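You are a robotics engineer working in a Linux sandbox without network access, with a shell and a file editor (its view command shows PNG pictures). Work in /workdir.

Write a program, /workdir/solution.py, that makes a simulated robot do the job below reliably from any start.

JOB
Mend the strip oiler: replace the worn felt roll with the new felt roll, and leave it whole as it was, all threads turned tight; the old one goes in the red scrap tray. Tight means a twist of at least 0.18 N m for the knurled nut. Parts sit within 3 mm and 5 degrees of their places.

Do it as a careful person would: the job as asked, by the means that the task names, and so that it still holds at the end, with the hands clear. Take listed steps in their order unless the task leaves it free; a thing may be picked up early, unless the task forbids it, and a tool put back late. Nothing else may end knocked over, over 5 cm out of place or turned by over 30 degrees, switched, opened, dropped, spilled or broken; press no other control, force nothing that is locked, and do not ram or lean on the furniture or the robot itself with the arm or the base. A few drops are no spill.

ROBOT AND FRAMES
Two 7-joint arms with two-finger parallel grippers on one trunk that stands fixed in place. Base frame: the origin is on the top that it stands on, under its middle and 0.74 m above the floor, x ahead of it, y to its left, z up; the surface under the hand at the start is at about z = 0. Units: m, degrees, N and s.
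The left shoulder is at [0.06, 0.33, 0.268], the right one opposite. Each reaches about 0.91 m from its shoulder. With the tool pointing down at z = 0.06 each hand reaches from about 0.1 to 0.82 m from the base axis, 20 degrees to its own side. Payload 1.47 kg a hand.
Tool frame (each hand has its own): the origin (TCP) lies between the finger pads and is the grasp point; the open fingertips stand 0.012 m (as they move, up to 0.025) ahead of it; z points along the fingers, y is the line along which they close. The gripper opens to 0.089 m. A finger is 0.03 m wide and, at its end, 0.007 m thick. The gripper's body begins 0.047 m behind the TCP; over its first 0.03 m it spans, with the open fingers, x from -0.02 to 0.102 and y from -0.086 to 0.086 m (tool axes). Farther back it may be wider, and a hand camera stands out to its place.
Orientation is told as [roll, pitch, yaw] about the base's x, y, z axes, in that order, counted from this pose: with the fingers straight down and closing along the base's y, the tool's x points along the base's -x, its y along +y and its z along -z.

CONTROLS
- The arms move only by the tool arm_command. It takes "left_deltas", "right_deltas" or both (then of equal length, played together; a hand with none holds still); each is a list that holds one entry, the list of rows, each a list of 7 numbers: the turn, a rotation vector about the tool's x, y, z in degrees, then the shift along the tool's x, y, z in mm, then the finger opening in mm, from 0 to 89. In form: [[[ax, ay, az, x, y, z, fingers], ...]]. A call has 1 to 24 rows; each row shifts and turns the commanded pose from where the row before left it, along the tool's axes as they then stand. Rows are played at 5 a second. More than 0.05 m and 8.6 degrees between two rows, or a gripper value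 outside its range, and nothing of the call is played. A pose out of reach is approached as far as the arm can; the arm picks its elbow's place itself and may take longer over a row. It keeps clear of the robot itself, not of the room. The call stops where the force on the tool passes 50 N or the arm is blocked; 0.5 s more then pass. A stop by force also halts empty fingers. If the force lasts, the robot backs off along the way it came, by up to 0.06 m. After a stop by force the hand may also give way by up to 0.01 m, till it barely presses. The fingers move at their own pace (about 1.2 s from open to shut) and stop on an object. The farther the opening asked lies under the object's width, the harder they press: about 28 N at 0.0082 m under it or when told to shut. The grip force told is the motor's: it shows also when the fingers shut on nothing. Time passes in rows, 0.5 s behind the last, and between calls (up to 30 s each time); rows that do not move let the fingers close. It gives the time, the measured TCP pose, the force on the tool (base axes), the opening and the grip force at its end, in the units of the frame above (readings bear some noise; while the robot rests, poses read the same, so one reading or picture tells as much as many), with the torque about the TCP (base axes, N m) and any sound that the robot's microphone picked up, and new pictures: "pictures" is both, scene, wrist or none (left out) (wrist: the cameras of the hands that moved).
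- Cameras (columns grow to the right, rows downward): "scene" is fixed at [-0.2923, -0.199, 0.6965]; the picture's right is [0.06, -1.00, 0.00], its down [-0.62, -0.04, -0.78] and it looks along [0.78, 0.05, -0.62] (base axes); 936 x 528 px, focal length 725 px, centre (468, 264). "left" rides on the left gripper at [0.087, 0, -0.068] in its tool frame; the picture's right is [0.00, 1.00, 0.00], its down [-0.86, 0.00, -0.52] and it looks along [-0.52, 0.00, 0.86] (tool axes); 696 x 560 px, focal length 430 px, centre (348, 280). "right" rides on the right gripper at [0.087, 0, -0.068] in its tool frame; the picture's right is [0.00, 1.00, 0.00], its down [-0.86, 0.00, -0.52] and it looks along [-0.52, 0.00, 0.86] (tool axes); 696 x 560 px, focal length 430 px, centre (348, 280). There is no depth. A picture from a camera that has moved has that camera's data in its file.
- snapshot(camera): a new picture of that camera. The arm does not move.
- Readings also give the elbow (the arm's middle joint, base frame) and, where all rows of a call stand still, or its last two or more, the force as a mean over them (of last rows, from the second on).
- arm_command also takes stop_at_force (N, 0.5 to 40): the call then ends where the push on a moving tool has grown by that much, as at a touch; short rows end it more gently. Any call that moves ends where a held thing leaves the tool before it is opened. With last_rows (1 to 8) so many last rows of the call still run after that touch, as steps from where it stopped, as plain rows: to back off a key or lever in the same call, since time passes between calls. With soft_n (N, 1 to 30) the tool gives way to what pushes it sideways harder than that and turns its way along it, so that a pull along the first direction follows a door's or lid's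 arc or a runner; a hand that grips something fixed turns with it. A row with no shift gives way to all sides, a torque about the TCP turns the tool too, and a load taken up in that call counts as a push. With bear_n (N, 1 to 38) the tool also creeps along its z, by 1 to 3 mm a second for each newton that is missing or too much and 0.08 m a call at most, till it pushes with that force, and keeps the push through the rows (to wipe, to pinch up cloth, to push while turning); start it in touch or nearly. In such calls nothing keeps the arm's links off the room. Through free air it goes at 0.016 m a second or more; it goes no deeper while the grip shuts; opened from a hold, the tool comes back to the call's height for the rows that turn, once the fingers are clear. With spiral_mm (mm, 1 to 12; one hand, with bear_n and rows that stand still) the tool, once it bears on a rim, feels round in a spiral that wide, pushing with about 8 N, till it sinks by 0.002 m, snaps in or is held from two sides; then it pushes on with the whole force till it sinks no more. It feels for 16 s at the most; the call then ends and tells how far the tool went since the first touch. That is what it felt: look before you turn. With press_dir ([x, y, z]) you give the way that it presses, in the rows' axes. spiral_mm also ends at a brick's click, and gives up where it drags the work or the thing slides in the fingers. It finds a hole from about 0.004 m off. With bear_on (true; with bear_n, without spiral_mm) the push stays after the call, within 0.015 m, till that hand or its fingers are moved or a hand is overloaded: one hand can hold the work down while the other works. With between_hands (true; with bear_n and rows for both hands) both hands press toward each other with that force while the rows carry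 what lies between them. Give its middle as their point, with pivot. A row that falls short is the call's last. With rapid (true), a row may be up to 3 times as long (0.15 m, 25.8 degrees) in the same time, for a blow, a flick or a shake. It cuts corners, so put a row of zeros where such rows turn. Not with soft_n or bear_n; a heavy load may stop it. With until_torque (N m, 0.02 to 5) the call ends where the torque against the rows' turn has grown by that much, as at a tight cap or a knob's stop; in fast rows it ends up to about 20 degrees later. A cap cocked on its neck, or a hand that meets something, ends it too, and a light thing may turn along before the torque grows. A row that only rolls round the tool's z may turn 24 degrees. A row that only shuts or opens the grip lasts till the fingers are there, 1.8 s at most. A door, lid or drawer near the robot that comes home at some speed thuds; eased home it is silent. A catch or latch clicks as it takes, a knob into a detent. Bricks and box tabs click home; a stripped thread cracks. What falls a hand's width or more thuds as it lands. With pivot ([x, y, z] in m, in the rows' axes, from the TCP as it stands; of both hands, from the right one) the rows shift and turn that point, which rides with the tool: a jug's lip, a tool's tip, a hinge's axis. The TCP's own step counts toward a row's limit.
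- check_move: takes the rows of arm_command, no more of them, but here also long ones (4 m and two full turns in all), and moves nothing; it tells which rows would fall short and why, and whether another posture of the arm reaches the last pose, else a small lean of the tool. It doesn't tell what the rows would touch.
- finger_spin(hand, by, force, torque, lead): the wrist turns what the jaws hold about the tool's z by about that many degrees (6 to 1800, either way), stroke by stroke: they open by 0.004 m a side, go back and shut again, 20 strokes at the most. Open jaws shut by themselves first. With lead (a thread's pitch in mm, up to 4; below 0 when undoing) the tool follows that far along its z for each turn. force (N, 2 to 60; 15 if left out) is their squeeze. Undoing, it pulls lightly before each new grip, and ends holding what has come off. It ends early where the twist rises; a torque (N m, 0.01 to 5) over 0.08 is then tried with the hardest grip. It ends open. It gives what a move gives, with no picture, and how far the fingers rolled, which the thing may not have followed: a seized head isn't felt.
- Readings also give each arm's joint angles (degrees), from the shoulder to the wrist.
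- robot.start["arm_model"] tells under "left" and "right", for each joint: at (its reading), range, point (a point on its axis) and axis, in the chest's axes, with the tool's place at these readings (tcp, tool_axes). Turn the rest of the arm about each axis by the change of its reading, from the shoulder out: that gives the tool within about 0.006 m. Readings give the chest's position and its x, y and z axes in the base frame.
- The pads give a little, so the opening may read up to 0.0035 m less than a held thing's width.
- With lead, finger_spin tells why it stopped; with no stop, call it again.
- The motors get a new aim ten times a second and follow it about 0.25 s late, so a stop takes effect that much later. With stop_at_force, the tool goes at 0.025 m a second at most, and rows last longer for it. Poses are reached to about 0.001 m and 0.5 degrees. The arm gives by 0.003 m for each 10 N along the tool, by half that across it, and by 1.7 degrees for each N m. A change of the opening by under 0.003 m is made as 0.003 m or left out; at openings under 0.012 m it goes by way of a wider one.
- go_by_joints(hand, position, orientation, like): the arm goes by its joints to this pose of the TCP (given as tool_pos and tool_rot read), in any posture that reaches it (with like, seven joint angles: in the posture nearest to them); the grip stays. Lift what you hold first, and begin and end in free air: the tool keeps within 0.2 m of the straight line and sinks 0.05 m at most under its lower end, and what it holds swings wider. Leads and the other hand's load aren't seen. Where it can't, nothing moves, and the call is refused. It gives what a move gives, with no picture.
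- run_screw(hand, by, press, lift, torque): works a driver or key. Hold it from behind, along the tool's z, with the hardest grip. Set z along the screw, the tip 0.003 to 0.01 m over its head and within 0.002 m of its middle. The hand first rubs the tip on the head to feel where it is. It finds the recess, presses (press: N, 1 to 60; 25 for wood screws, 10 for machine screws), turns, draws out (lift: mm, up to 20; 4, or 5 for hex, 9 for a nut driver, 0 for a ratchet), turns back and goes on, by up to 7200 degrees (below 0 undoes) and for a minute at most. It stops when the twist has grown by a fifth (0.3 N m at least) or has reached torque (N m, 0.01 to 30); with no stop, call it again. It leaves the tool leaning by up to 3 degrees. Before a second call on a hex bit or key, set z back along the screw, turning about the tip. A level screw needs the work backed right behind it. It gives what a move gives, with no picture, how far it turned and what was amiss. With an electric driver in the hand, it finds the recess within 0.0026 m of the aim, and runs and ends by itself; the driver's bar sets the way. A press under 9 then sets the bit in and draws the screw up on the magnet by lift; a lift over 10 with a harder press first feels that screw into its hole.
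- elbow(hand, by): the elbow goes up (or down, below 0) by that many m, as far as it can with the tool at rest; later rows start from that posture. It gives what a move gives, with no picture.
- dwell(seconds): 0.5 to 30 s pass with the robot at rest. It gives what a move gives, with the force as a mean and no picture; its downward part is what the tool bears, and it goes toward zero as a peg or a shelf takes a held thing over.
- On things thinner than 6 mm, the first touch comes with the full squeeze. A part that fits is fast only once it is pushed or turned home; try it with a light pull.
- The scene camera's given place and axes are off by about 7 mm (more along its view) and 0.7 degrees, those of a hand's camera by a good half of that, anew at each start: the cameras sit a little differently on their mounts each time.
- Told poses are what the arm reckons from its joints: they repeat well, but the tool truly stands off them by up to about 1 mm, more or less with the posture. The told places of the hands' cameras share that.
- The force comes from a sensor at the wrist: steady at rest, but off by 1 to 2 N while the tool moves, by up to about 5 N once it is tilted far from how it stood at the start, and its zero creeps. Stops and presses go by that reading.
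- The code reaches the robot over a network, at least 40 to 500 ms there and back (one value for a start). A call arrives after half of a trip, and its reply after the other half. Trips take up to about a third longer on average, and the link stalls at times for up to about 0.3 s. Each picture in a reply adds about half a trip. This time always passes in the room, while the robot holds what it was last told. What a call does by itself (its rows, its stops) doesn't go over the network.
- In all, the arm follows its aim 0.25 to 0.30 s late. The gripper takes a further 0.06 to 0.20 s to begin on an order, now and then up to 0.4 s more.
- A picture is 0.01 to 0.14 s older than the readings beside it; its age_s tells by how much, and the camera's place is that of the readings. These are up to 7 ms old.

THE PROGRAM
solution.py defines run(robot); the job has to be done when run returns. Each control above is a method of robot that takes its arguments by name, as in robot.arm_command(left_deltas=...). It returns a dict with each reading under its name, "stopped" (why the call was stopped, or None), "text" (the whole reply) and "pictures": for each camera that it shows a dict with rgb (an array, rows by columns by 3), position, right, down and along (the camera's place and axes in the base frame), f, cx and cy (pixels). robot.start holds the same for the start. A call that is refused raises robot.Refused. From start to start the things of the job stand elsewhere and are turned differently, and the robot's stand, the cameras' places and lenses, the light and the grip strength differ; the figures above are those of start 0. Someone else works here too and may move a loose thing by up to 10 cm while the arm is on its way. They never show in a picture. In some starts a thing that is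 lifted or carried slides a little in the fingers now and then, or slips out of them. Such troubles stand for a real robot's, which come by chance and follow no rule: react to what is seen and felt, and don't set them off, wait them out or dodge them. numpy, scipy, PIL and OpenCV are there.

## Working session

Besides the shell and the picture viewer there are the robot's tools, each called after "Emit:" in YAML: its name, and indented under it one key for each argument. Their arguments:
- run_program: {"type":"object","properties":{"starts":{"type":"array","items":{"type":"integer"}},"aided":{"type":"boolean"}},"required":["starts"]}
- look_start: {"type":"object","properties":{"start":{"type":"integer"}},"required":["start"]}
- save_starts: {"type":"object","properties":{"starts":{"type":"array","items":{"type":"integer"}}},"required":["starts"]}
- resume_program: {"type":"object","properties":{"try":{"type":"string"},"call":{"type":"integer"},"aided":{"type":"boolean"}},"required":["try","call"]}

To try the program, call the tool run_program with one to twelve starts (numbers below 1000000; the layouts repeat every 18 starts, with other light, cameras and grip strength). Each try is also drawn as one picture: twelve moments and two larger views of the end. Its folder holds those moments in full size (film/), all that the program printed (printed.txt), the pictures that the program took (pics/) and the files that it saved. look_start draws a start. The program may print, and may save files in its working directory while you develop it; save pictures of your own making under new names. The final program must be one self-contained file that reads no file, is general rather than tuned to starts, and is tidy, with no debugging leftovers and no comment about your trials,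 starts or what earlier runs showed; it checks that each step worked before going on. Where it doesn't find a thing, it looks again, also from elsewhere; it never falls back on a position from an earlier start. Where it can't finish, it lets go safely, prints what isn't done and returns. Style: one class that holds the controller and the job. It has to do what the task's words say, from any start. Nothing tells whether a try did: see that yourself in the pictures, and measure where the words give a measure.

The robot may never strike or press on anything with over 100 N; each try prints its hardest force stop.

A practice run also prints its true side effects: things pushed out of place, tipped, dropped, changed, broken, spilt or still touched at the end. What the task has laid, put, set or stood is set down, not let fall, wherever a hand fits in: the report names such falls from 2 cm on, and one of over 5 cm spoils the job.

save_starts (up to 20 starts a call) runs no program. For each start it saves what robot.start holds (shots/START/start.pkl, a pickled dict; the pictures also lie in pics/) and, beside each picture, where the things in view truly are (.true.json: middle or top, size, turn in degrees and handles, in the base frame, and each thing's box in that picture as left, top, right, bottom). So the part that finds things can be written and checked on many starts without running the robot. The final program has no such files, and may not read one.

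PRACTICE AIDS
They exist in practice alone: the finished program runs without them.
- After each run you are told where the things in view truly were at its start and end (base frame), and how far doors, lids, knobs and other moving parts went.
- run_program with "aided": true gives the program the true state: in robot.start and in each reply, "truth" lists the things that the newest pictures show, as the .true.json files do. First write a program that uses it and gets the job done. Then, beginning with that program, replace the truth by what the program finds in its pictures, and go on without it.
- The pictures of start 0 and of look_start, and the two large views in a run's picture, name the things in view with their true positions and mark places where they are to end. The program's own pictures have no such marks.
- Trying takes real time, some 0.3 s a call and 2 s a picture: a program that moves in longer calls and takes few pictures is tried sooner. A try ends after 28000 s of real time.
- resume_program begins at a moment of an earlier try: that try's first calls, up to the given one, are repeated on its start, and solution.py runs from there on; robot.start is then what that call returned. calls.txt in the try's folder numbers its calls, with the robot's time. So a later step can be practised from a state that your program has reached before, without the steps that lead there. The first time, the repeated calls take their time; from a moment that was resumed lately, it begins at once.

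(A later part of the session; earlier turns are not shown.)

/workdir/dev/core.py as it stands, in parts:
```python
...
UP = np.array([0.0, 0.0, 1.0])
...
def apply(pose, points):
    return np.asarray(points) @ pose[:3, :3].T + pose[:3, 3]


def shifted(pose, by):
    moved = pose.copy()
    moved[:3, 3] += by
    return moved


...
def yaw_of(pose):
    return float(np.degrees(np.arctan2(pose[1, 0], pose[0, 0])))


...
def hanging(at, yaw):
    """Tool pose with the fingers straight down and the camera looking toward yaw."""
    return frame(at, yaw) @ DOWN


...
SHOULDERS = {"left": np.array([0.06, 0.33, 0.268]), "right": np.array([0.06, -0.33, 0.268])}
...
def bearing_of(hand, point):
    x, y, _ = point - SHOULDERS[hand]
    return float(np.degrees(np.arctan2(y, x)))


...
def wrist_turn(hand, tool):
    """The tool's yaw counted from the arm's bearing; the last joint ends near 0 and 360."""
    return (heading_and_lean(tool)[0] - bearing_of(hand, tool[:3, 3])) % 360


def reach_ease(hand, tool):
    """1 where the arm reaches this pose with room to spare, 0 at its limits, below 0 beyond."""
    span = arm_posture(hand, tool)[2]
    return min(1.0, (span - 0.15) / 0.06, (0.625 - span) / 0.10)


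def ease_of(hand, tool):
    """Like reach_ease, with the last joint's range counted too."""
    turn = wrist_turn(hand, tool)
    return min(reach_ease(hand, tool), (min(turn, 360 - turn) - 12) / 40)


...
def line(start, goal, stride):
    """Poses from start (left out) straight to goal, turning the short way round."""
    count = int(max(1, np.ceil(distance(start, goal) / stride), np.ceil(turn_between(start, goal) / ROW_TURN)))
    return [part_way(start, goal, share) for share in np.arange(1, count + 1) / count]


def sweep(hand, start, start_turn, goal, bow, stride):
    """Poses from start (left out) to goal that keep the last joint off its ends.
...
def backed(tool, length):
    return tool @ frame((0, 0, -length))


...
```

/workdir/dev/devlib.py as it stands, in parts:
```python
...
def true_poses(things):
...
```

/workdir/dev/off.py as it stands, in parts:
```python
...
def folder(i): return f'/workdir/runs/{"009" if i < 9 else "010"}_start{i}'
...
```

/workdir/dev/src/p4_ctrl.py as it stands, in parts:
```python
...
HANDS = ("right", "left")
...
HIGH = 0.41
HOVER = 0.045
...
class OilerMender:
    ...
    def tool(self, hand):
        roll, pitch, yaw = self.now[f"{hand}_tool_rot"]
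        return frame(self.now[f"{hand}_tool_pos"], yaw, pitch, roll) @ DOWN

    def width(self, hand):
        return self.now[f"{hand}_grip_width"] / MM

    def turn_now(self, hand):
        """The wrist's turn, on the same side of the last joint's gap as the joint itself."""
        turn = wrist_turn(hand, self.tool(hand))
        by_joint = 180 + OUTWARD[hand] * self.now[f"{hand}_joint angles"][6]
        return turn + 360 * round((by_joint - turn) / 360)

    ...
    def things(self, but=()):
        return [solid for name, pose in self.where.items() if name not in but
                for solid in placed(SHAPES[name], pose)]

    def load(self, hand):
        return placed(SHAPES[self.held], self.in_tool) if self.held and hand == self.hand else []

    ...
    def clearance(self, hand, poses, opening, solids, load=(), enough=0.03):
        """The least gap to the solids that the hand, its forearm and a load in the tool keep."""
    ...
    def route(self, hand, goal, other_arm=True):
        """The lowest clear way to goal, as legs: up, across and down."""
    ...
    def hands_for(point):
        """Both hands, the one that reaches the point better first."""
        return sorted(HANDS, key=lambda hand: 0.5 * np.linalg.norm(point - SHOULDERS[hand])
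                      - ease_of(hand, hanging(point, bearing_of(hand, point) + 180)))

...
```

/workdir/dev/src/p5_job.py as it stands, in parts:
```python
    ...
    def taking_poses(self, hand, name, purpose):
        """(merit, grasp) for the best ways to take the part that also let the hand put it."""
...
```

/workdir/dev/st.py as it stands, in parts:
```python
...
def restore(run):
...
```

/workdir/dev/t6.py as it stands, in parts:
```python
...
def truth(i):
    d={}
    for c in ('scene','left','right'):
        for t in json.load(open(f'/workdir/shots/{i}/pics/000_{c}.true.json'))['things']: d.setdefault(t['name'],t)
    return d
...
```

```bash
cd /workdir; grep -n -E "finger [lr]" runs/018_start[13578]/log.txt | cut -c1-60,100-400 | cut -c1-300; grep -B12 -A3 "HEIGHT bridge seat True 0.023" runs/018_start7/log.txt | cut -c1-250;  grep -B8 -A12 "HEIGHT nut seat True 0.0122" runs/018_start1/log.txt | cut -c1-250
```

```text
runs/018_start1/log.txt:63:   .45 t151.5 finger l n {'by': -ue': 0.8} [0.3878, 0.11, 0.1312] [-0.6, -0.1, -57.9] F [-0.3, 0.2, -0.2] M [-0.02, -0.04, -0.01] w 0.0388 0.1 q [8, -6, 25, 141, 5, 45, 152]  {'fingers rolled': -810.0, 'strokes': 6}
runs/018_start1/log.txt:64:   .46 t214.7 finger l n {'by': -ue': 0.8} [0.3875, 0.1098, 0.1331] [0.5, -0.1, -57.8] F [-0.4, 0.2, -0.5] M [-0.02, -0.06, -0.01] w 0.0388 0.1 q [8, -7, 26, 141, 4, 45, 153]  {'fingers rolled': -720.0, 'strokes': 5}
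runs/018_start1/log.txt:66:   .47 t291.6 finger l n {'by': -ue': 0.8} [0.3872, 0.1105, 0.1356] [0.2, 0.6, -57.9] F [-0.5, -0.1, -0.4] M [0.01, -0.08, -0.01] w 0.0388 0.1 q [7, -7, 27, 140, 4, 47, 153]  {'fingers rolled': -900.0, 'strokes': 6}
runs/018_start1/log.txt:67:   .48 t357.9 finger l n {'by': -ue': 0.8} [0.388, 0.1095, 0.1365] [-0.7, -0.9, 168.3] F [-0.2, 0.1, -0.6] M [-0.01, -0.03, -0.01] w 0.0395 0.0 q [16, -6, 18, 139, 2, 48, 21] it turns too hard, or the strokes slip, at about 0.37 N m {'fingers rolled': -372.0, 'strokes': 7}
runs/018_start1/log.txt:69:   .49 t391.2 finger l n {'by': -ue': 0.8} [0.3885, 0.1087, 0.1424] [-0.3, 1.3, -62.2] F [-0.4, -0.1, -0.9] M [0.02, -0.06, -0.02] w 0.0259 27.9 q [8, -7, 25, 139, 3, 49, 149] it has come off its thread and is still held {'fingers rolled': -310.0, 'strokes': 5}
runs/018_start1/log.txt:353:   .249 t815.5 finger r n {'by':ue': 0.252} [0.388, 0.1112, 0.1337] [0.2, 0.7, 41.4] F [0.3, 0.3, -0.1] M [-0.04, 0.07, -0.02] w 0.0388 0.1 q [-68, -56, 100, 101, 58, 77, 157]  {'fingers rolled': 1070.0, 'strokes': 7}
runs/018_start1/log.txt:355:   .250 t882.0 finger r n {'by':ue': 0.252} [0.3877, 0.1103, 0.1313] [0.9, 0.5, 41.3] F [0.2, -0.1, -0.2] M [0.03, 0.05, -0.02] w 0.0388 0.0 q [-67, -59, 97, 101, 61, 79, 155]  {'fingers rolled': 900.0, 'strokes': 6}
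runs/018_start1/log.txt:356:   .251 t916.5 finger r n {'by':ue': 0.252} [0.3877, 0.1101, 0.1311] [-0.4, -0.9, -151.2] F [0.0, 0.2, -0.2] M [-0.02, 0.03, -0.02] w 0.0388 0.1 q [-73, -41, 114, 103, 42, 65, -3] the twist at the wrist rose to the torque asked for {'fingers rolled': 183.0, 'strokes': 4}
runs/018_start3/log.txt:63:   .45 t154.6 finger r n {'by': -ue': 0.8} [0.4581, -0.08, 0.1322] [-0.8, 0.2, 46.1] F [0.0, -0.4, -0.1] M [0.06, 0.0, -0.01] w 0.0393 0.1 q [-35, 20, 70, 124, -25, 52, -175]  {'fingers rolled': -950.0, 'strokes': 6}
runs/018_start3/log.txt:65:   .46 t230.3 finger r n {'by': -ue': 0.8} [0.4575, -0.0807, 0.135] [-0.4, 0.0, 46.7] F [0.2, -0.2, -0.1] M [0.01, 0.03, 0.0] w 0.0389 0.1 q [-37, 21, 72, 124, -26, 52, -176]  {'fingers rolled': -900.0, 'strokes': 6}
runs/018_start3/log.txt:67:   .47 t262.4 finger r n {'by': -ue': 0.8} [0.4575, -0.0797, 0.141] [-0.2, 0.0, 46.7] F [-0.1, -0.2, -0.6] M [0.02, -0.03, 0.0] w 0.026 27.9 q [-40, 25, 77, 123, -30, 55, -172] it has come off its thread and is still held {'fingers rolled': -360.0, 'strokes': 3}
runs/018_start3/log.txt:281:   .194 t582.8 finger r n {'by':ue': 0.252} [0.4574, -0.0798, 0.1323] [-0.2, 0.0, 15.4] F [0.0, 0.1, 0.2] M [-0.02, 0.0, 0.01] w 0.0389 0.0 q [-72, -56, 89, 120, 59, 74, 156]  {'fingers rolled': 1060.0, 'strokes': 7}
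runs/018_start3/log.txt:283:   .195 t645.5 finger r n {'by':ue': 0.252} [0.4576, -0.0805, 0.1306] [0.4, -0.3, 15.2] F [-0.3, 0.1, 0.1] M [-0.03, -0.04, 0.01] w 0.0389 0.1 q [-72, -56, 89, 121, 60, 74, 156]  {'fingers rolled': 900.0, 'strokes': 6}
runs/018_start3/log.txt:284:   .196 t682.2 finger r n {'by':ue': 0.252} [0.4581, -0.0804, 0.1303] [-0.4, 0.0, -160.3] F [-0.2, 0.4, 0.2] M [-0.06, -0.03, 0.01] w 0.0397 0.0 q [-79, -23, 107, 124, 28, 52, -8] the twist at the wrist rose to the torque asked for {'fingers rolled': 217.0, 'strokes': 4}
runs/018_start5/log.txt:65:   .47 t151.8 finger r n {'by': -ue': 0.8} [0.3891, -0.2068, 0.1313] [-0.4, 0.4, 39.7] F [-0.4, 0.1, -0.2] M [-0.01, -0.07, 0.0] w 0.0386 0.0 q [80, -26, -58, 148, -30, 51, -176]  {'fingers rolled': -800.0, 'strokes': 5}
runs/018_start5/log.txt:66:   .48 t214.4 finger r n {'by': -ue': 0.8} [0.3889, -0.2068, 0.1335] [-0.7, 0.0, 40.4] F [-0.1, 0.1, -0.1] M [-0.01, -0.02, 0.0] w 0.0394 0.0 q [79, -27, -58, 148, -31, 51, -176]  {'fingers rolled': -720.0, 'strokes': 5}
runs/018_start5/log.txt:68:   .49 t274.5 finger r n {'by': -ue': 0.8} [0.3887, -0.2074, 0.1407] [-0.2, -0.1, 40.4] F [-0.5, -0.2, -0.8] M [0.03, -0.08, 0.01] w 0.0261 27.6 q [84, -33, -62, 147, -36, 56, -172] it has come off its thread and is still held {'fingers rolled': -720.0, 'strokes': 5}
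runs/018_start5/log.txt:277:   .191 t563.9 finger r n {'by':ue': 0.252} [0.3895, -0.207, 0.1337] [0.4, -0.1, 38.9] F [-0.1, 0.3, 0.1] M [-0.04, -0.01, 0.0] w 0.0386 0.1 q [-5, -16, 25, 149, 10, 46, 154]  {'fingers rolled': 1000.0, 'strokes': 7}
runs/018_start5/log.txt:279:   .192 t627.3 finger r n {'by':ue': 0.252} [0.3895, -0.2076, 0.1295] [0.8, -0.2, -1.8] F [-0.1, 0.2, 0.3] M [-0.03, 0.0, 0.01] w 0.0386 0.0 q [-42, -29, 62, 148, 34, 52, 175]  {'fingers rolled': 940.0, 'strokes': 6}
runs/018_start5/log.txt:280:   .193 t663.5 finger r n {'by':ue': 0.252} [0.3889, -0.2074, 0.1287] [-0.6, 0.0, 174.2] F [-0.2, 0.2, 0.2] M [-0.03, -0.04, 0.0] w 0.0386 0.1 q [-6, -16, 27, 150, 11, 45, 18] the twist at the wrist rose to the torque asked for {'fingers rolled': 219.0, 'strokes': 4}
runs/018_start7/log.txt:70:   .52 t175.2 finger r n {'by': -ue': 0.8} [0.4352, -0.1618, 0.1313] [0.5, -0.2, -2.9] F [0.1, 0.1, -0.4] M [-0.01, 0.01, -0.01] w 0.0389 0.1 q [17, -3, 7, 138, 1, 45, -154]  {'fingers rolled': -750.0, 'strokes': 5}
runs/018_start7/log.txt:72:   .53 t251.3 finger r n {'by': -ue': 0.8} [0.4357, -0.1616, 0.1342] [-0.1, 0.2, -3.1] F [0.4, 0.1, -0.1] M [-0.02, 0.06, -0.02] w 0.0389 0.1 q [18, -3, 7, 137, 1, 46, -153]  {'fingers rolled': -900.0, 'strokes': 6}
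runs/018_start7/log.txt:74:   .54 t312.2 finger r n {'by': -ue': 0.8} [0.4361, -0.1617, 0.1409] [-0.3, -0.4, -3.2] F [0.3, 0.1, -0.7] M [0.0, 0.05, -0.01] w 0.026 28.1 q [17, -4, 7, 137, 0, 47, -153] it has come off its thread and is still held {'fingers rolled': -720.0, 'strokes': 5}
runs/018_start7/log.txt:301:   .209 t684.8 finger r n {'by':ue': 0.252} [0.436, -0.1616, 0.1312] [0.3, -0.4, 46.4] F [0.2, -0.1, -0.4] M [0.02, 0.03, -0.02] w 0.0389 0.0 q [11, -3, 13, 138, 2, 45, 156]  {'fingers rolled': 1180.0, 'strokes': 7}
runs/018_start7/log.txt:303:   .210 t748.3 finger r n {'by':ue': 0.252} [0.4353, -0.1621, 0.1277] [-0.5, -0.4, 45.9] F [0.4, -0.4, -0.5] M [0.06, 0.06, -0.01] w 0.0389 0.1 q [8, -3, 16, 138, 1, 44, 158]  {'fingers rolled': 900.0, 'strokes': 6}
runs/018_start7/log.txt:304:   .211 t772.2 finger r n {'by':ue': 0.252} [0.4354, -0.1615, 0.1258] [-0.2, 0.0, 134.1] F [0.4, -0.4, -0.2] M [0.05, 0.07, -0.01] w 0.0396 0.1 q [11, -2, 14, 138, 1, 44, 69] the twist at the wrist rose to the torque asked for {'fingers rolled': 82.0, 'strokes': 3}
runs/018_start8/log.txt:63:   .45 t156.6 finger r n {'by': -ue': 0.8} [0.4441, -0.1709, 0.1332] [0.9, 0.1, -10.7] F [0.0, -0.1, 0.1] M [0.01, 0.0, 0.0] w 0.0391 0.1 q [15, -3, 7, 137, 2, 45, -148]  {'fingers rolled': -930.0, 'strokes': 6}
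runs/018_start8/log.txt:65:   .46 t219.6 finger r n {'by': -ue': 0.8} [0.4438, -0.1701, 0.1356] [-0.1, 0.4, -10.3] F [-0.2, -0.1, 0.2] M [0.0, -0.03, 0.0] w 0.0387 0.1 q [15, -2, 7, 136, 0, 47, -148]  {'fingers rolled': -720.0, 'strokes': 5}
runs/018_start8/log.txt:67:   .47 t280.0 finger r n {'by': -ue': 0.8} [0.4438, -0.1703, 0.1439] [-0.2, 0.2, -10.7] F [-0.2, 0.2, -0.3] M [-0.03, -0.03, 0.0] w 0.026 27.7 q [15, -3, 7, 136, 0, 48, -147] it has come off its thread and is still held {'fingers rolled': -720.0, 'strokes': 5}
   .162 view 32
      fit bridge v1 sup 0.88 n177 at [ 374.7 -435.2    5.7] yaw 147.2 moved [0.  0.  0.7] [ 0.4  0.6 -0.1]
   .163 t532.5 arm_co r n8 {'stop_at_force': 15} [0.3743, -0.4354, 0.0853] [0.0, -0.1, 147.1] F [0.4, -0.3, -2.2] M [0.05, 0.06, 0.0] w 0.0283 28.3 q [-42, -12, 25, 156, 9, 36, 8]  
>> put seat
   .165 t534.9 arm_co r n4  [0.3732, -0.4359, 0.1752] [0.0, -0.2, 147.1] F [0.1, -0.6, -2.5] M [0.09, 0.01, -0.02] w 0.0283 27.6 q [-42, -26, 23, 149, 12, 56, 5]  
   .166 t540.6 arm_co r n24  [0.3929, -0.158, 0.1758] [0.0, -0.2, -46.9] F [0.4, 0.0, -2.2] M [0.0, 0.06, -0.02] w 0.0283 27.8 q [4, -16, 23, 141, 7, 54, -112]  
   .167 t542.1 arm_co r n2  [0.3943, -0.1347, 0.1753] [0.1, 0.0, -33.2] F [0.1, 0.1, -2.7] M [0.01, 0.03, -0.01] w 0.0283 27.9 q [6, -13, 23, 139, 6, 53, -122]  
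>> see_in_hand
   .168 view 33
      fit bridge v1 sup 0.89 n177 at [ 393.9 -134.3  140.7] yaw -33.0 moved [-0.  -0.   0.9] [-0.2 -0.4  0. ]
   INHAND bridge [-0.  -0.  -0.2] 0.2702991268372487
   .169 t546.4 arm_co r n24 {'stop_at_force': 4.0} [0.3944, -0.135, 0.1535] [0.1, -0.1, -33.2] F [0.2, -0.2, -2.0] M [0.03, 0.04, -0.02] w 0.0283 27.8 q [6, -11, 23, 141, 6, 49, -121] stopped in row 12 (right hand): the force on the tool changed by a
   HEIGHT bridge seat True 0.023
!! the bridge did not come to rest in its place
>> recover
   .170 t548.3 arm_co r n5  [0.3942, -0.1354, 0.1985] [0.1, -0.1, -33.2] F [0.3, -0.2, -2.2] M [0.02, 0.05, -0.02] w 0.0283 28.0 q [7, -15, 22, 137, 7, 58, -122]  
>> put seat
   .239 t730.5 arm_co r n4  [0.2524, 0.2676, 0.1742] [0.2, 0.2, -178.2] F [0.2, 0.3, -0.6] M [-0.04, 0.07, -0.01] w 0.0255 28.0 q [-86, -38, 148, 78, 20, 70, 59]  
   .240 t732.9 arm_co r n8  [0.3879, 0.1103, 0.1743] [0.0, 0.1, -148.2] F [0.1, 0.0, -0.6] M [0.0, 0.05, -0.02] w 0.0255 28.1 q [-97, -21, 146, 103, 13, 60, 13]  
>> see_in_hand
   .241 view 50
      fit nut v1 sup 0.95 n55 at [388.4 110.3 153.5] yaw -148.2 moved [ 0.7 -0.2  0.5] [-0.6  1.9 -0. ]
   INHAND nut [-0.4  0.3  0.3] 0.7346062942617426
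   .242 t737.6 arm_co r n24 {'stop_at_force': 4.0} [0.3879, 0.1106, 0.1415] [0.1, 0.1, -147.7] F [-0.4, -0.6, -0.1] M [-0.02, 0.06, -0.01] w 0.0255 27.5 q [-97, -24, 146, 105, 16, 56, 11] stopped in row 18 (right hand): the force on the tool changed 
   HEIGHT nut seat True 0.0122
!! the nut did not come to rest in its place
>> recover
   .243 t739.3 arm_co r n5  [0.3879, 0.1111, 0.1867] [0.1, 0.1, -147.7] F [0.1, -0.1, -0.8] M [0.02, 0.05, -0.01] w 0.0255 28.1 q [-95, -21, 144, 102, 14, 62, 12]  
>> put seat
   .245 t740.5 arm_co r n1  [0.3875, 0.1097, 0.1873] [0.1, 0.1, -148.3] F [0.3, 0.0, -0.6] M [0.01, 0.07, -0.01] w 0.0255 27.7 q [-95, -20, 143, 102, 14, 62, 12]  
   .246 t741.4 arm_co r n1  [0.3879, 0.1104, 0.174] [0.1, 0.1, -148.2] F [0.3, -0.2, -0.2] M [0.03, 0.06, -0.01] w 0.0255 28.1 q [-94, -22, 143, 103, 14, 60, 12]  
>> see_in_hand
   .247 view 51
      fit nut v1 sup 0.93 n56 at [388.2 110.5 153.4] yaw -148.2 moved [ 0.6 -0.   0.7] [-0.8  1.9 -0. ]
   INHAND nut [-0.5  0.1  0.1] 0.7621575163929432
   .248 t746.6 arm_co r n24 {'stop_at_force': 4.0} [0.3876, 0.1101, 0.1368] [0.1, 0.1, -148.2] F [-0.2, -0.2, 0.6] M [0.02, 0.07, 0.01] w 0.0255 28.5 q [-96, -24, 145, 106, 16, 55, 10] stopped in row 20 (right hand): the force on the tool changed by 
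   HEIGHT nut seat True 0.0075
```

```bash
cd /workdir; cat dev/st.py dev/off.py dev/t11.py; sed -n 1,200p runs/018_start4/log.txt | grep -v "fit " | tail -42 | cut -c1-200
```

```text
exec(open('core.py').read()); import pickle,time,sys,glob,re
exec(open('off.py').read().split('\n',2)[2])
class R: pass
class U(pickle.Unpickler):
    def find_class(s,m,n): return globals()[n] if n in('Solid','View') else super().find_class(m,n)
def restore(run):
    f=glob.glob(f'/workdir/runs/{run}*')[0]
    r=R(); r.start=pickle.load(open('/workdir/shots/0/start.pkl','rb'))
    m=OilerMender(r); m.__dict__.update(pickle.load(open(f+'/state.pkl','rb')))
    m.wide_views=[]
    for k in range(1,7):
        d=pickle.load(open(f'{f}/view{k:03d}.pkl','rb')); m.wide_views.append(loadview(f'{f}/view{k:03d}.pkl',m.mount[d['hand']])[0])
    return m,f
import glob, pickle, time, sys
exec(open('src/p1_geometry.py').read()); exec(open('src/p2_vision.py').read())
def true_poses(t):
    P = {}
    for k, n in (('tray', 'red scrap tray'), ('rest', 'roll rest'), ('leaflet', 'leaflet')):
        if n in t: P[k] = frame((*t[n]['centre'][:2], 0), t[n]['yaw'])
    for k, n in (('new roll', 'new felt roll'), ('worn roll', 'worn felt roll'), ('nut', 'knurled nut')):
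        if n in t: P[k] = frame(t[n]['centre'], t[n]['yaw'])
    if 'oiler bridge' in t:
        P['bridge'] = frame(np.array(t['oiler bridge']['centre']) - [0, 0, .019], t['oiler bridge']['yaw'])
        P['oiler'] = P['bridge'] @ inverse(SEATS['bridge'])
    return P
def loadview(f, mount=None):
    d = pickle.load(open(f, 'rb'))
    return make_view(d['hand'], d['picture'], d['mount'] if mount is None else mount, [Solid(*x) for x in d['robot']]), d
def folder(i): return f'/workdir/runs/{"009" if i < 9 else "010"}_start{i}'
def load(i):
    L = [loadview(f) for f in sorted(glob.glob(folder(i) + '/view*.pkl'))]
    return [v for v, d in L], true_poses(L[-1][1]['truth'])
def err(p, t, sym=360):
    if p is None: return 'none'
    d = (p[:3, 3] - t[:3, 3]) * 1e3
    return f'{d[0]:5.1f},{d[1]:5.1f},{d[2]:5.1f} y{(yaw_of(p) - yaw_of(t) + sym / 2) % sym - sym / 2:5.1f}'
def draw(view, items, scale=1.0, matches=None):
    im = np.clip((view.colour * .35) ** .7 * 255, 0, 255).astype(np.uint8)[:, :, ::-1].copy()
    im = cv2.resize(im, None, fx=scale, fy=scale, interpolation=cv2.INTER_CUBIC if scale > 1 else cv2.INTER_AREA)
    for name, pose, col in items:
        if pose is None: continue
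        sol = placed(SHAPES[name] if isinstance(name, str) else name, pose)
        eye = view.pose[:3, 3]
        for s in sol:
            p = outline(s, eye, .002)[0]
            p = p[in_sight(sol, eye, p, .004)]
            for u in (project(view, p) + .5) * scale - .5:
                if 0 <= u[0] < im.shape[1] - 1 and 0 <= u[1] < im.shape[0] - 1: im[int(round(u[1])), int(round(u[0]))] = col
    return im
def tile(ims, cols):
    ims = list(ims)
    H = max(i.shape[0] for i in ims); W = max(i.shape[1] for i in ims)
    ims = [cv2.copyMakeBorder(i, 0, H - i.shape[0], 0, W - i.shape[1], 0) for i in ims]
    while len(ims) % cols: ims.append(ims[0] * 0)
    return np.vstack([np.hstack(ims[k:k + cols]) for k in range(0, len(ims), cols)])
# offline grasp planning on true layouts
exec(open('core.py').read()); import pickle,time,sys,glob
exec(open('off.py').read().split('\n',2)[2])
class R: pass
for i in map(int,sys.argv[1:]):
    r=R(); r.start=pickle.load(open(f'/workdir/shots/{i}/start.pkl','rb'))
    m=OilerMender(r); T=true_poses(pickle.load(open(sorted(glob.glob(folder(i)+'/view*.pkl'))[-1],'rb'))['truth'])
    m.where=dict(T); m.seated={'nut','bridge','worn roll'}
    print('start',i,m.hands_for(apply(T['oiler'],[0,0,.08]))[0],end=': ')
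    for name,purpose in (('nut','bench'),('bridge','bench'),('worn roll','tray'),('new roll','seat')):
        t0=time.time(); o=[]
        for h in HANDS:
            F=m.taking_poses(h,name,purpose)
            o.append(f'{h[0]}{F[0][0]:.2f}'+(f'(c{F[0][1].cost:.2f} g{m.clearance(h,[F[0][1].tool],F[0][1].opening,m.things(but=[name]))*1e3:.0f})' if name=='new roll' else '') if F else h[0]+'--')
        print(name,*o,f'{time.time()-t0:.1f}s',end=' | ')
        m.seated.discard(name); m.where.pop(name)
    print()
   .25 t53.1 arm_co l n13  [0.4995, 0.0993, 0.4098] [-0.3, -0.1, -175.2] F [0.5, 0.0, -0.3] M [0.0, 0.06, 0.01] w 0.0887 0.2 q [-10, 9, 43, 79, -6, 95, 37]  
   .26 view 6
>> calibrate
   .28 t58.6 arm_co l n12  [0.3194, -0.1646, 0.4095] [0.2, 0.4, -116.8] F [-0.1, -0.4, 0.2] M [0.04, -0.01, 0.0] w 0.0887 0.1 q [36, 27, 44, 57, -19, 102, 135]  
   .29 t60.7 arm_co l n7  [0.3199, -0.1649, 0.2001] [0.2, 0.1, -116.7] F [-0.4, -0.1, 0.2] M [0.01, -0.04, 0.01] w 0.0887 0.1 q [25, 24, 44, 98, -18, 66, 138]  
   .30 view 7
   .32 t64.2 arm_co l n13  [0.3153, -0.1508, 0.2004] [0.1, 0.2, 158.2] F [-0.3, -0.2, 0.1] M [0.02, -0.05, 0.0] w 0.0887 0.0 q [10, 28, 62, 101, -27, 67, 58]  
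   .33 view 8
   .35 t67.8 arm_co l n13  [0.2352, -0.1847, 0.2001] [0.1, 0.3, 68.3] F [0.3, -0.1, 0.1] M [0.01, 0.04, 0.01] w 0.0887 0.0 q [11, 41, 78, 100, -42, 74, -13]  
   .36 t69.6 elbow l n {'by': 0.3} [0.2337, -0.1854, 0.2005] [0.2, 0.2, 68.3] F [-0.4, 0.0, 0.1] M [0.0, -0.05, 0.0] w 0.0887 0.0 q [62, 16, 11, 102, -3, 62, -38]  
   .37 view 9
   check left hand would fall short: row 5, 6, 7, 8, 9, 10, 11, 12, 13 (row 5: the arm would meet the other arm; short by 0.001 m and 7.0 degrees; another posture of the arm reaches the last pose)
   .39 t72.5 arm_co r n9  [0.1375, -0.6201, 0.4102] [-0.2, -0.1, 72.3] F [0.2, 0.3, 0.3] M [-0.04, 0.03, 0.01] w 0.0887 0.0 q [-51, -33, -16, 116, -8, 97, 43]  
   check left hand would fall short: row 2, 3, 4, 5, 6, 7, 8, 9, 10, 11, 12, 13 (row 2: the arm would meet the other arm; short by 0.001 m and 7.0 degrees; another posture of the arm reaches the last 
   check left hand would fall short: row 2, 3, 4, 5, 6, 7, 8, 9, 10 (row 2: the arm would meet the other arm; short by 0.003 m and 7.0 degrees; no clear posture reaches the last pose from here; it doe
   check left hand would fall short: row 2, 3, 4, 5, 6, 7, 8, 9, 10, 11, 12, 13, 14, 15, 16 (row 2: the arm would meet the other arm; short by 0.0 m and 7.0 degrees; another posture of the arm reaches
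   check left hand would fall short: row 3, 4, 5, 6, 7 (row 3: the arm would meet the other arm; short by 0.006 m and 6.0 degrees; no clear posture reaches the last pose from here; it does with the to
   check left hand would fall short: row 5, 6, 7, 8, 9, 10, 11, 12, 13, 14, 15 (row 5: the arm would meet the other arm; short by 0.001 m and 7.0 degrees; another posture of the arm reaches the last p
   check left hand would fall short: row 8, 9, 10, 11, 12, 13, 14, 15 (row 8: the arm would meet the other arm; short by 0.001 m and 4.0 degrees; no clear posture reaches the last pose from here; it d
   check left hand would fall short: row 5, 6, 7, 8, 9, 10, 11, 12, 13, 14, 15, 16, 17, 18 (row 5: the arm would meet the other arm; short by 0.001 m and 7.0 degrees; no clear posture reaches the last
   check left hand would fall short: row 6, 7, 8, 9 (row 6: the arm would meet the other arm; short by 0.006 m and 6.0 degrees; no clear posture reaches the last pose from here; it does with the tool 
   check left hand would fall short: row 6, 7, 8, 9, 10, 11, 12, 13, 14, 15, 16 (row 6: the arm would meet the other arm; short by 0.001 m and 3.0 degrees; another posture of the arm reaches the last 
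   check left hand would fall short: row 20, 21, 22 (row 20: the arm would meet the other arm; short by 0.015 m and 0.0 degrees; no clear posture reaches the last pose from here; it does with the tool
   check left hand would fall short: row 7, 8, 9, 10, 11, 12, 13, 14, 15, 16, 17, 18, 19 (row 7: the arm would meet the other arm; short by 0.003 m and 7.0 degrees; no clear posture reaches the last p
   check left hand would fall short: row 23, 24 (row 23: the arm would meet the other arm; short by 0.014 m and 0.0 degrees; no clear posture reaches the last pose from here)
   check left hand would fall short: row 11, 12, 13, 14, 15, 16, 17, 18, 19, 20 (row 11: the arm would meet the other arm; short by 0.004 m and 7.0 degrees; another posture of the arm reaches the last
   .54 t77.2 arm_co l n6  [0.2348, -0.1849, 0.372] [0.2, 0.2, 68.3] F [0.1, 0.0, -0.1] M [0.0, 0.01, 0.0] w 0.0887 0.0 q [61, 15, 13, 75, -3, 91, -38]  
   .55 t81.1 arm_co l n16  [0.1521, -0.1238, 0.3718] [0.1, 0.0, -36.7] F [0.4, -0.4, 0.2] M [0.06, 0.06, 0.0] w 0.0887 0.0 q [57, -2, 21, 96, 1, 86, -139]  
   .56 view 10
>> take nut bench
   .57 t87.4 arm_co l n1  [0.1525, -0.124, 0.3718] [0.1, 0.0, -36.6] F [0.5, -0.4, 0.1] M [0.05, 0.08, 0.0] w 0.0381 0.0 q [57, -2, 21, 96, 1, 86, -139]  
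!! the left hand cannot get at the nut
>> recover
>> take nut bench
!! the left hand cannot get at the nut
>> recover
>> take nut bench
!! the left hand cannot get at the nut
>> recover
>> take nut bench
!! the left hand cannot get at the nut
>> recover
```

```bash
cd /workdir; head -40 runs/018_start4/log.txt | grep -v "arm_co" | cut -c1-200; grep -n "fit" runs/018_start4/log.txt | tail -20 | cut -c1-200; cd dev; cat > t15.py <<'E'
exec(open('st.py').read())
m,f=restore('018_start4')
print(m.hand, {k:(v[:3,3].round(3),round(yaw_of(v))) for k,v in m.where.items()})
print(m.truth['bridge'][:3,3], m.hands_for(apply(m.where['oiler'],[0,0,.08])))
for h in HANDS:
    F=m.taking_poses(h,'nut','bench'); print(h,[(round(a,2),round(wrist_turn(h,g.tool))) for a,g in F])
print(m.tool('left')[:3,3], m.tool('right')[:3,3], m.turn_now('left'))
g=m.taking_poses('left','nut','bench')[0][1]
print(m.route('left',backed(g.tool,HOVER)) is None, m.route('left',backed(g.tool,HOVER),other_arm=False) is None)
E
python t15.py; ls ../runs/018_start4 ../runs/ | head -60
```

```text
>> survey
   .8 view 1
   .12 view 2
   .15 view 3
   .19 view 4
   .23 view 5
   .26 view 6
      fit leaflet v6 sup 0.56 n1190 at [465.5 -24.4   0. ] yaw -51.0 moved [-4.5 -4.4  0. ] [ 0.  0. -1.]
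      fit leaflet v6 sup 0.33 n1304 at [431.9  17.5   0. ] yaw -50.8 moved [ 31.9 -52.5   0. ] [ 0.   0.  -0.8]
      fit leaflet v6 sup 0.09 n1113 at [474.  -17.6   0. ] yaw -28.9 moved [-16.  -17.6   0. ] [ 0.   0.  -8.9]
      fit leaflet v6 sup 0.39 n887 at [ 571.5 -155.1    0. ] yaw -51.3 moved [ 21.5 -55.1   0. ] [ 0.   0.  -1.3]
      fit whole oiler v6 sup 0.61 n780 at [ 277.6 -173.2    0. ] yaw 129.1 moved [ 1.6 -3.2  0. ] [ 0.   0.  -0.9]
      fit whole oiler v6 sup 0.77 n707 at [ 277.4 -172.9    0. ] yaw -50.9 moved [ 1.4 -2.9  0. ] [ 0.   0.  -0.9]
      fit whole oiler v6 sup 0.76 n706 at [ 277.4 -173.     0. ] yaw -50.9 moved [ 1.4 -3.   0. ] [  0.    0.  -30.9]
      fit whole oiler v6 sup 0.62 n780 at [ 277.4 -173.     0. ] yaw 129.1 moved [ 1.4 -3.   0. ] [  0.    0.  -30.9]
>> calibrate
   .30 view 7
   .33 view 8
   .36 t69.6 elbow l n {'by': 0.3} [0.2337, -0.1854, 0.2005] [0.2, 0.2, 68.3] F [-0.4, 0.0, 0.1] M [0.0, -0.05, 0.0] w 0.0887 0.0 q [62, 16, 11, 102, -3, 62, -38]  
   .37 view 9
   check left hand would fall short: row 5, 6, 7, 8, 9, 10, 11, 12, 13 (row 5: the arm would meet the other arm; short by 0.001 m and 7.0 degrees; another posture of the arm reaches the last pose)
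26:      fit whole oiler v6 sup 0.61 n780 at [ 277.6 -173.2    0. ] yaw 129.1 moved [ 1.6 -3.2  0. ] [ 0.   0.  -0.9]
27:      fit whole oiler v6 sup 0.77 n707 at [ 277.4 -172.9    0. ] yaw -50.9 moved [ 1.4 -2.9  0. ] [ 0.   0.  -0.9]
28:      fit whole oiler v6 sup 0.76 n706 at [ 277.4 -173.     0. ] yaw -50.9 moved [ 1.4 -3.   0. ] [  0.    0.  -30.9]
29:      fit whole oiler v6 sup 0.62 n780 at [ 277.4 -173.     0. ] yaw 129.1 moved [ 1.4 -3.   0. ] [  0.    0.  -30.9]
57:      fit assembly v7 sup 0.81 n1135 at [ 280.3 -171.9    0. ] yaw -51.0 moved [2.9 1.  0. ] [ 0.   0.  -0.1]
58:      fit assembly v7 sup 0.62 n1223 at [ 280.3 -171.9    0. ] yaw 129.0 moved [3. 1. 0.] [ 0.   0.  -0.1]
59:      fit whole oiler v3 sup 0.85 n454 at [ 280.3 -171.9    0. ] yaw -51.0 moved [0. 0. 0.] [0. 0. 0.]
60:      fit leaflet v6 sup 0.55 n1191 at [463.8 -22.3   0. ] yaw -50.7 moved [-1.7  2.1  0. ] [0.  0.  0.3]
61:      fit tray v6 sup 0.98 n257 at [ 296.3 -377.4    0. ] yaw 132.5 moved [1.3 2.6 0. ] [0.  0.  2.5]
62:      fit tray v6 sup 0.98 n257 at [ 296.3 -377.4    0. ] yaw -47.5 moved [1.3 2.6 0. ] [0.  0.  2.5]
63:      fit tray v6 sup 0.47 n249 at [ 268.3 -376.8    0. ] yaw 42.6 moved [-11.7  18.2   0. ] [0.  0.  2.6]
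64:      fit tray v6 sup 0.47 n249 at [ 268.3 -376.8    0. ] yaw -137.4 moved [-11.7  18.2   0. ] [0.  0.  2.6]
65:      fit rest v6 sup 0.83 n190 at [124.6 -13.5   0. ] yaw -51.1 moved [-0.  -1.5  0. ] [ 0.   0.  -1.1]
66:      fit rest v6 sup 0.83 n190 at [124.6 -13.5   0. ] yaw 128.9 moved [-0.  -1.5  0. ] [ 0.   0.  -1.1]
67:      fit rest v6 sup 0.82 n193 at [124.9 -13.7   0. ] yaw -50.9 moved [-3.4 -9.   0. ] [  0.    0.  -30.9]
68:      fit rest v6 sup 0.82 n193 at [124.9 -13.7   0. ] yaw 129.1 moved [-3.4 -9.   0. ] [  0.    0.  -30.9]
69:      fit new roll v6 sup 0.92 n237 at [269.3 -17.7  18. ] yaw -77.9 moved [-0.7 -0.7  0. ] [0.  0.  2.1]
70:      fit new roll v6 sup 0.92 n237 at [269.3 -17.7  18. ] yaw 102.1 moved [-0.7 -0.7  0. ] [0.  0.  2.1]
71:      fit new roll v6 sup 0.91 n235 at [269.3 -17.6  18. ] yaw 102.2 moved [-0.7 -0.6  0. ] [  0.    0.  -27.8]
72:      fit new roll v6 sup 0.91 n235 at [269.3 -17.6  18. ] yaw -77.8 moved [-0.7 -0.6  0. ] [  0.    0.  -27.8]
left {'leaflet': (array([ 0.464, -0.022,  0.   ]), -51), 'worn roll': (array([ 0.28 , -0.172,  0.069]), -51), 'bridge': (array([ 0.28 , -0.172,  0.095]), -51), 'nut': (array([ 0.312, -0.211,  0.108]), -51), 'oiler': (array([ 0.28 , -0.172,  0.   ]), -51), 'tray': (array([ 0.296, -0.377,  0.   ]), 133), 'rest': (array([ 0.125, -0.013,  0.   ]), -51), 'new roll': (array([ 0.269, -0.018,  0.018]), -78)}
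[ 0.28  -0.171  0.095] ['right', 'left']
right [(np.float64(0.9), 284), (np.float64(0.9), 104), (np.float64(0.82), 269), (np.float64(0.82), 299), (np.float64(0.82), 119), (np.float64(0.82), 89), (np.float64(0.75), 74), (np.float64(0.75), 134), (np.float64(0.75), 254), (np.float64(0.7), 314), (np.float64(0.68), 149), (np.float64(0.68), 59)]
left [(np.float64(0.84), 194), (np.float64(0.77), 209), (np.float64(0.77), 179), (np.float64(0.69), 164), (np.float64(0.69), 224), (np.float64(0.69), 44), (np.float64(0.65), 29), (np.float64(0.63), 59), (np.float64(0.63), 239), (np.float64(0.63), 149), (np.float64(0.61), 14), (np.float64(0.53), 329)]
[ 0.1525 -0.124   0.3718] [ 0.1375 -0.6201  0.4102] 41.883924870128155
True True
../runs/:
002_start0
003_start0
004_start0
005_start0
006_start0
009_start0
009_start1
009_start2
009_start3
009_start4
009_start5
009_start6
009_start7
009_start8
010_start10
010_start11
010_start12
010_start13
010_start14
010_start15
010_start16
010_start17
010_start9
011_start13
012_start0
013_start0
014_start0
015_start0
016_start0
017_start0
018_start1
018_start2
018_start3
018_start4
018_start5
018_start6
018_start7
018_start8
018_start9

../runs/018_start4:
calls.txt
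film
film.png
log.txt
pics
printed.txt
solution.py
state.pkl
view001.pkl
view002.pkl
view003.pkl
view004.pkl
view005.pkl
view006.pkl
view007.pkl
view008.pkl
view009.pkl
view010.pkl
```

```bash
cd /workdir/dev; cat >> t15.py <<'E'
hand='left'; goal=backed(g.tool,HOVER); start=m.tool(hand); solids=m.things()
gap=lambda poses: m.clearance(hand,poses,m.width(hand),solids,[])
print('start',gap([start]),'goal',gap([goal]),reach_ease(hand,start),reach_ease(hand,goal))
for height in (start[2,3],HIGH):
  os_,og=(shifted(p,(height-p[2,3])*UP) for p in (start,goal))
  for bow in (0,1):
    legs=[line(start,os_,.03),sweep(hand,os_,m.turn_now(hand),og,bow,.03),line(og,goal,.03)]
    print(height,bow,[(round(gap(l),4),round(min(reach_ease(hand,p) for p in l),2)) for l in legs])
for i in range(18):
    T=true_poses(pickle.load(open(sorted(glob.glob(folder(i)+'/view*.pkl'))[-1],'rb'))['truth'])
    p=apply(T['oiler'],[0,0,.08])
    print(i,p[:2].round(2),round(yaw_of(T['oiler'])),[(h[0],round(float(np.linalg.norm(p-SHOULDERS[h])),2),round(ease_of(h,hanging(p,bearing_of(h,p)+180)),2)) for h in HANDS],{k:tuple(v[:2,3].round(2).tolist()) for k,v in T.items() if k in('tray','new roll')})
E
python t15.py | tail -23
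```

```text
start 0.03 goal 0.02758614233484446 1.0 0.8254583219507761
0.3718 0 [(0.03, 1.0), (0.03, -0.03), (0.0276, 0.13)]
0.3718 1 [(0.03, 1.0), (0.03, -0.03), (0.0276, 0.13)]
0.41 0 [(0.03, 0.76), (0.03, -0.25), (0.0276, -0.08)]
0.41 1 [(0.03, 0.76), (0.03, -0.25), (0.0276, -0.08)]
0 [ 0.28 -0.09] -45 [('r', 0.38, 1.0), ('l', 0.51, 1.0)] {'tray': (0.51, -0.26), 'new roll': (0.26, 0.06)}
1 [0.43 0.14] -148 [('r', 0.62, 1.0), ('l', 0.46, 1.0)] {'tray': (0.21, 0.12), 'new roll': (0.5, 0.1)}
2 [0.52 0.05] -168 [('r', 0.63, 1.0), ('l', 0.57, 1.0)] {'tray': (0.3, 0.01), 'new roll': (0.49, 0.13)}
3 [ 0.51 -0.08] 176 [('r', 0.54, 1.0), ('l', 0.64, 0.88)] {'tray': (0.41, 0.03), 'new roll': (0.5, -0.2)}
4 [ 0.28 -0.17] -51 [('r', 0.33, 0.9), ('l', 0.58, 1.0)] {'tray': (0.3, -0.38), 'new roll': (0.27, -0.02)}
5 [ 0.35 -0.18] -41 [('r', 0.38, 1.0), ('l', 0.61, 1.0)] {'tray': (0.39, -0.41), 'new roll': (0.24, 0.01)}
6 [ 0.31 -0.09] -47 [('r', 0.39, 1.0), ('l', 0.53, 1.0)] {'tray': (0.41, -0.3), 'new roll': (0.25, -0.27)}
7 [ 0.39 -0.13] -33 [('r', 0.43, 1.0), ('l', 0.6, 1.0)] {'tray': (0.58, -0.33), 'new roll': (0.34, -0.01)}
8 [ 0.41 -0.14] -40 [('r', 0.44, 1.0), ('l', 0.61, 1.0)] {'tray': (0.5, -0.3), 'new roll': (0.19, -0.04)}
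9 [0.33 0.05] -143 [('r', 0.5, 1.0), ('l', 0.43, 1.0)] {'tray': (0.11, -0.12), 'new roll': (0.21, 0.06)}
10 [ 0.52 -0.01] -175 [('r', 0.59, 1.0), ('l', 0.6, 1.0)] {'tray': (0.23, 0.02), 'new roll': (0.58, 0.09)}
11 [ 0.36 -0.12] -36 [('r', 0.41, 1.0), ('l', 0.57, 1.0)] {'tray': (0.6, -0.23), 'new roll': (0.22, -0.11)}
12 [ 0.3  -0.14] -53 [('r', 0.36, 1.0), ('l', 0.56, 1.0)] {'tray': (0.36, -0.39), 'new roll': (0.17, 0.1)}
13 [ 0.32 -0.08] -43 [('r', 0.41, 1.0), ('l', 0.51, 1.0)] {'tray': (0.35, -0.27), 'new roll': (0.22, 0.12)}
14 [ 0.34 -0.09] -58 [('r', 0.41, 1.0), ('l', 0.54, 1.0)] {'tray': (0.42, -0.29), 'new roll': (0.19, -0.15)}
15 [0.52 0.08] -167 [('r', 0.64, 0.82), ('l', 0.56, 1.0)] {'tray': (0.33, 0.16), 'new roll': (0.61, 0.02)}
16 [ 0.32 -0.15] -48 [('r', 0.37, 1.0), ('l', 0.58, 1.0)] {'tray': (0.48, -0.4), 'new roll': (0.21, -0.09)}
17 [ 0.37 -0.18] -49 [('r', 0.4, 1.0), ('l', 0.63, 1.0)] {'tray': (0.38, -0.39), 'new roll': (0.45, -0.1)}
```

```bash
cd /workdir; grep -n -B22 -A14 "the nut has moved" runs/018_start1/log.txt | grep -v "  fit nut v3" | cut -c1-140; grep -A12 "TWIST" runs/018_start5/log.txt | cut -c1-220;  grep -B3 "TWIST" runs/018_start[137]/log.txt | cut -c1-380
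```

```text
245->> locate nut
246-   .171 t609.4 arm_co l n1  [0.4314, 0.1362, 0.1902] [-0.2, -0.1, 32.6] F [-0.5, 0.1, -0.7] M [-0.03, -0.07, -0.01] w 0.0374 0.1 q [40, 
247-   .172 t611.6 arm_co l n7  [0.3387, 0.2113, 0.1897] [0.1, -0.2, 75.8] F [-0.6, 0.2, -0.3] M [-0.03, -0.08, -0.01] w 0.0374 0.0 q [31, -
248-   .173 t612.5 arm_co l n1  [0.3383, 0.2111, 0.1742] [0.2, 0.3, 75.7] F [-0.3, 0.2, -0.3] M [-0.02, -0.05, -0.01] w 0.0374 0.0 q [31, -3
249-   .174 t614.2 arm_co l n1  [0.3377, 0.2109, 0.1741] [0.0, 0.0, 75.6] F [-0.5, -0.3, -0.4] M [0.04, -0.07, -0.01] w 0.0889 0.1 q [31, -3
250-   .175 view 35
251-   .177 t618.1 arm_co l n13  [0.3963, 0.2452, 0.1743] [0.2, -0.1, 165.9] F [-0.5, -0.4, -0.6] M [0.04, -0.08, -0.01] w 0.0889 0.0 q [11,
252-   .178 view 36
253-   .180 t622.0 arm_co l n13  [0.361, 0.3028, 0.1745] [0.2, -0.2, -104.2] F [-0.6, -0.2, -0.5] M [0.02, -0.09, -0.01] w 0.0889 0.1 q [-8,
254-   .181 view 37
260-   .182 t625.7 arm_co l n1  [0.3612, 0.303, 0.1741] [0.1, -0.2, -104.4] F [-0.8, -0.2, -0.5] M [0.02, -0.11, -0.02] w 0.0374 0.1 q [-8, 
261-   .184 t629.1 arm_co l n12  [0.3509, 0.257, 0.1738] [-0.1, 0.1, 176.6] F [-0.6, -0.1, -0.4] M [0.01, -0.08, -0.01] w 0.0374 0.0 q [11, 
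262-      TRUTH knurled nut [0.348, 0.257, 0.008] -13.0 0
263-   .185 t630.6 arm_co l n4  [0.3508, 0.2574, 0.0733] [-0.1, 0.0, 176.6] F [-0.8, -0.1, -0.5] M [0.0, -0.11, -0.01] w 0.0374 0.1 q [11, -
264-      TRUTH knurled nut [0.295, 0.264, 0.008] -9.0 0
265-   .186 view 38
266-      fit nut none
267:!! the nut has moved
268->> recover
269-      TRUTH knurled nut [0.253, 0.269, 0.008] -7.0 0
270-   .187 t632.7 arm_co l n5  [0.3506, 0.2572, 0.1184] [-0.1, 0.1, 176.6] F [-0.6, 0.0, -0.7] M [-0.02, -0.08, -0.02] w 0.0374 0.0 q [11, 
271->> take nut seat
272->> locate nut
273-   .189 t634.1 arm_co l n2  [0.3505, 0.2571, 0.1747] [-0.1, 0.1, 176.7] F [-0.8, -0.1, -0.6] M [0.01, -0.11, -0.01] w 0.0374 0.2 q [11, 
274-   .190 t637.2 arm_co l n12  [0.3631, 0.3034, 0.1743] [0.2, 0.0, -104.0] F [-0.7, -0.2, -0.5] M [0.03, -0.1, -0.01] w 0.0374 0.3 q [-7, 
275-   .191 t638.9 arm_co l n1  [0.3627, 0.3035, 0.1743] [0.2, 0.1, -104.0] F [-0.6, -0.2, -0.4] M [0.01, -0.08, -0.01] w 0.0889 0.1 q [-7, 
276-   .192 view 39
277-   .194 t643.0 arm_co l n13  [0.397, 0.2451, 0.1744] [0.0, -0.1, 165.7] F [-0.8, -0.3, -0.5] M [0.03, -0.11, -0.01] w 0.0889 0.0 q [12, 
278-   .195 view 40
279-   .197 t647.0 arm_co l n13  [0.3381, 0.2111, 0.1739] [-0.1, -0.1, 75.5] F [-0.5, -0.1, -0.8] M [0.01, -0.06, -0.01] w 0.0889 0.2 q [30,
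280-   .198 view 41
   TWIST True
   .196 t667.4 arm_co r n1  [0.3889, -0.2073, 0.1287] [-0.5, 0.0, 173.8] F [-0.2, 0.2, 0.2] M [-0.02, -0.02, 0.01] w 0.0374 0.0 q [-6, -16, 27, 150, 11, 45, 18]  
   .197 t669.0 arm_co r n5  [0.3883, -0.2077, 0.174] [-0.5, 0.1, 173.9] F [0.1, 0.4, 0.0] M [-0.06, 0.01, 0.0] w 0.0374 0.0 q [-6, -22, 25, 146, 12, 54, 17]  
   .198 view 41
      fit nut none
   THERE nut False
   .199 t671.6 arm_co r n8  [0.3888, -0.2079, 0.4106] [-0.5, 0.0, 173.8] F [-0.2, 0.3, 0.1] M [-0.04, -0.02, -0.01] w 0.0374 0.0 q [-6, -24, 19, 109, 8, 94, 18]  
   .200 t674.2 arm_co r n10  [0.3335, -0.457, 0.4102] [0.2, -0.2, 128.6] F [-0.3, 0.1, -0.3] M [-0.01, -0.04, 0.0] w 0.0374 0.0 q [-25, -31, 0, 115, 0, 96, 26]  
runs/018_start1/log.txt-   .251 t916.5 finger r n {'by': 1800, 'lead': 1.25, 'force': 30, 'torque': 0.252} [0.3877, 0.1101, 0.1311] [-0.4, -0.9, -151.2] F [0.0, 0.2, -0.2] M [-0.02, 0.03, -0.02] w 0.0388 0.1 q [-73, -41, 114, 103, 42, 65, -3] the twist at the wrist rose to the torque asked for {'fingers rolled': 183.0, 'strokes': 4}
runs/018_start1/log.txt-   .252 t918.1 arm_co r n1  [0.3877, 0.1101, 0.1311] [-0.4, -0.9, -151.2] F [-0.2, -0.2, 0.2] M [-0.11, 0.05, -0.11] w 0.0255 27.7 q [-73, -41, 114, 103, 42, 65, -3]  
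runs/018_start1/log.txt-   .253 t919.3 arm_co r n24 {'until_torque': 0.23399999999999999} [0.3877, 0.1101, 0.1311] [-0.3, -0.9, -151.6] F [0.2, 0.1, -0.3] M [0.12, 0.07, -0.1] w 0.0255 27.5 q [-73, -41, 114, 103, 42, 65, -2] stopped in row 3 (right hand): the torque grew by the amount asked; the commanded pose is now the measured one {'stopped in row 3 (right hand)': 'the torqu
runs/018_start1/log.txt:   TWIST True
--
runs/018_start3/log.txt-   .196 t682.2 finger r n {'by': 1800, 'lead': 1.25, 'force': 30, 'torque': 0.252} [0.4581, -0.0804, 0.1303] [-0.4, 0.0, -160.3] F [-0.2, 0.4, 0.2] M [-0.06, -0.03, 0.01] w 0.0397 0.0 q [-79, -23, 107, 124, 28, 52, -8] the twist at the wrist rose to the torque asked for {'fingers rolled': 217.0, 'strokes': 4}
runs/018_start3/log.txt-   .197 t683.7 arm_co r n1  [0.4581, -0.0804, 0.1303] [-0.4, 0.0, -160.4] F [-0.5, 0.3, 0.2] M [0.0, 0.0, -0.09] w 0.0256 28.4 q [-79, -23, 107, 124, 28, 52, -8]  
runs/018_start3/log.txt-   .198 t684.9 arm_co r n24 {'until_torque': 0.23399999999999999} [0.4581, -0.0803, 0.1303] [-0.3, 0.1, -160.7] F [0.1, 0.5, 0.1] M [0.06, -0.05, 0.01] w 0.0256 27.4 q [-79, -23, 107, 124, 28, 52, -8] stopped in row 3 (right hand): the torque grew by the amount asked; the commanded pose is now the measured one {'stopped in row 3 (right hand)': 'the torqu
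runs/018_start3/log.txt:   TWIST True
--
runs/018_start7/log.txt-   .211 t772.2 finger r n {'by': 1800, 'lead': 1.25, 'force': 30, 'torque': 0.252} [0.4354, -0.1615, 0.1258] [-0.2, 0.0, 134.1] F [0.4, -0.4, -0.2] M [0.05, 0.07, -0.01] w 0.0396 0.1 q [11, -2, 14, 138, 1, 44, 69] the twist at the wrist rose to the torque asked for {'fingers rolled': 82.0, 'strokes': 3}
runs/018_start7/log.txt-   .212 t774.0 arm_co r n1  [0.4354, -0.1615, 0.1258] [-0.1, 0.0, 134.0] F [1.3, 0.3, -0.2] M [0.0, 0.0, -0.11] w 0.0255 27.7 q [11, -2, 14, 138, 1, 44, 70]  
runs/018_start7/log.txt-   .213 t775.5 arm_co r n24 {'until_torque': 0.23399999999999999} [0.4354, -0.1614, 0.1258] [-0.1, 0.0, 133.3] F [0.1, 0.0, -0.1] M [0.0, 0.09, -0.24] w 0.0255 28.0 q [11, -2, 14, 138, 1, 44, 70] stopped in row 4 (right hand): the torque grew by the amount asked; the commanded pose is now the measured one {'stopped in row 4 (right hand)': 'the torque gre
runs/018_start7/log.txt:   TWIST True
```

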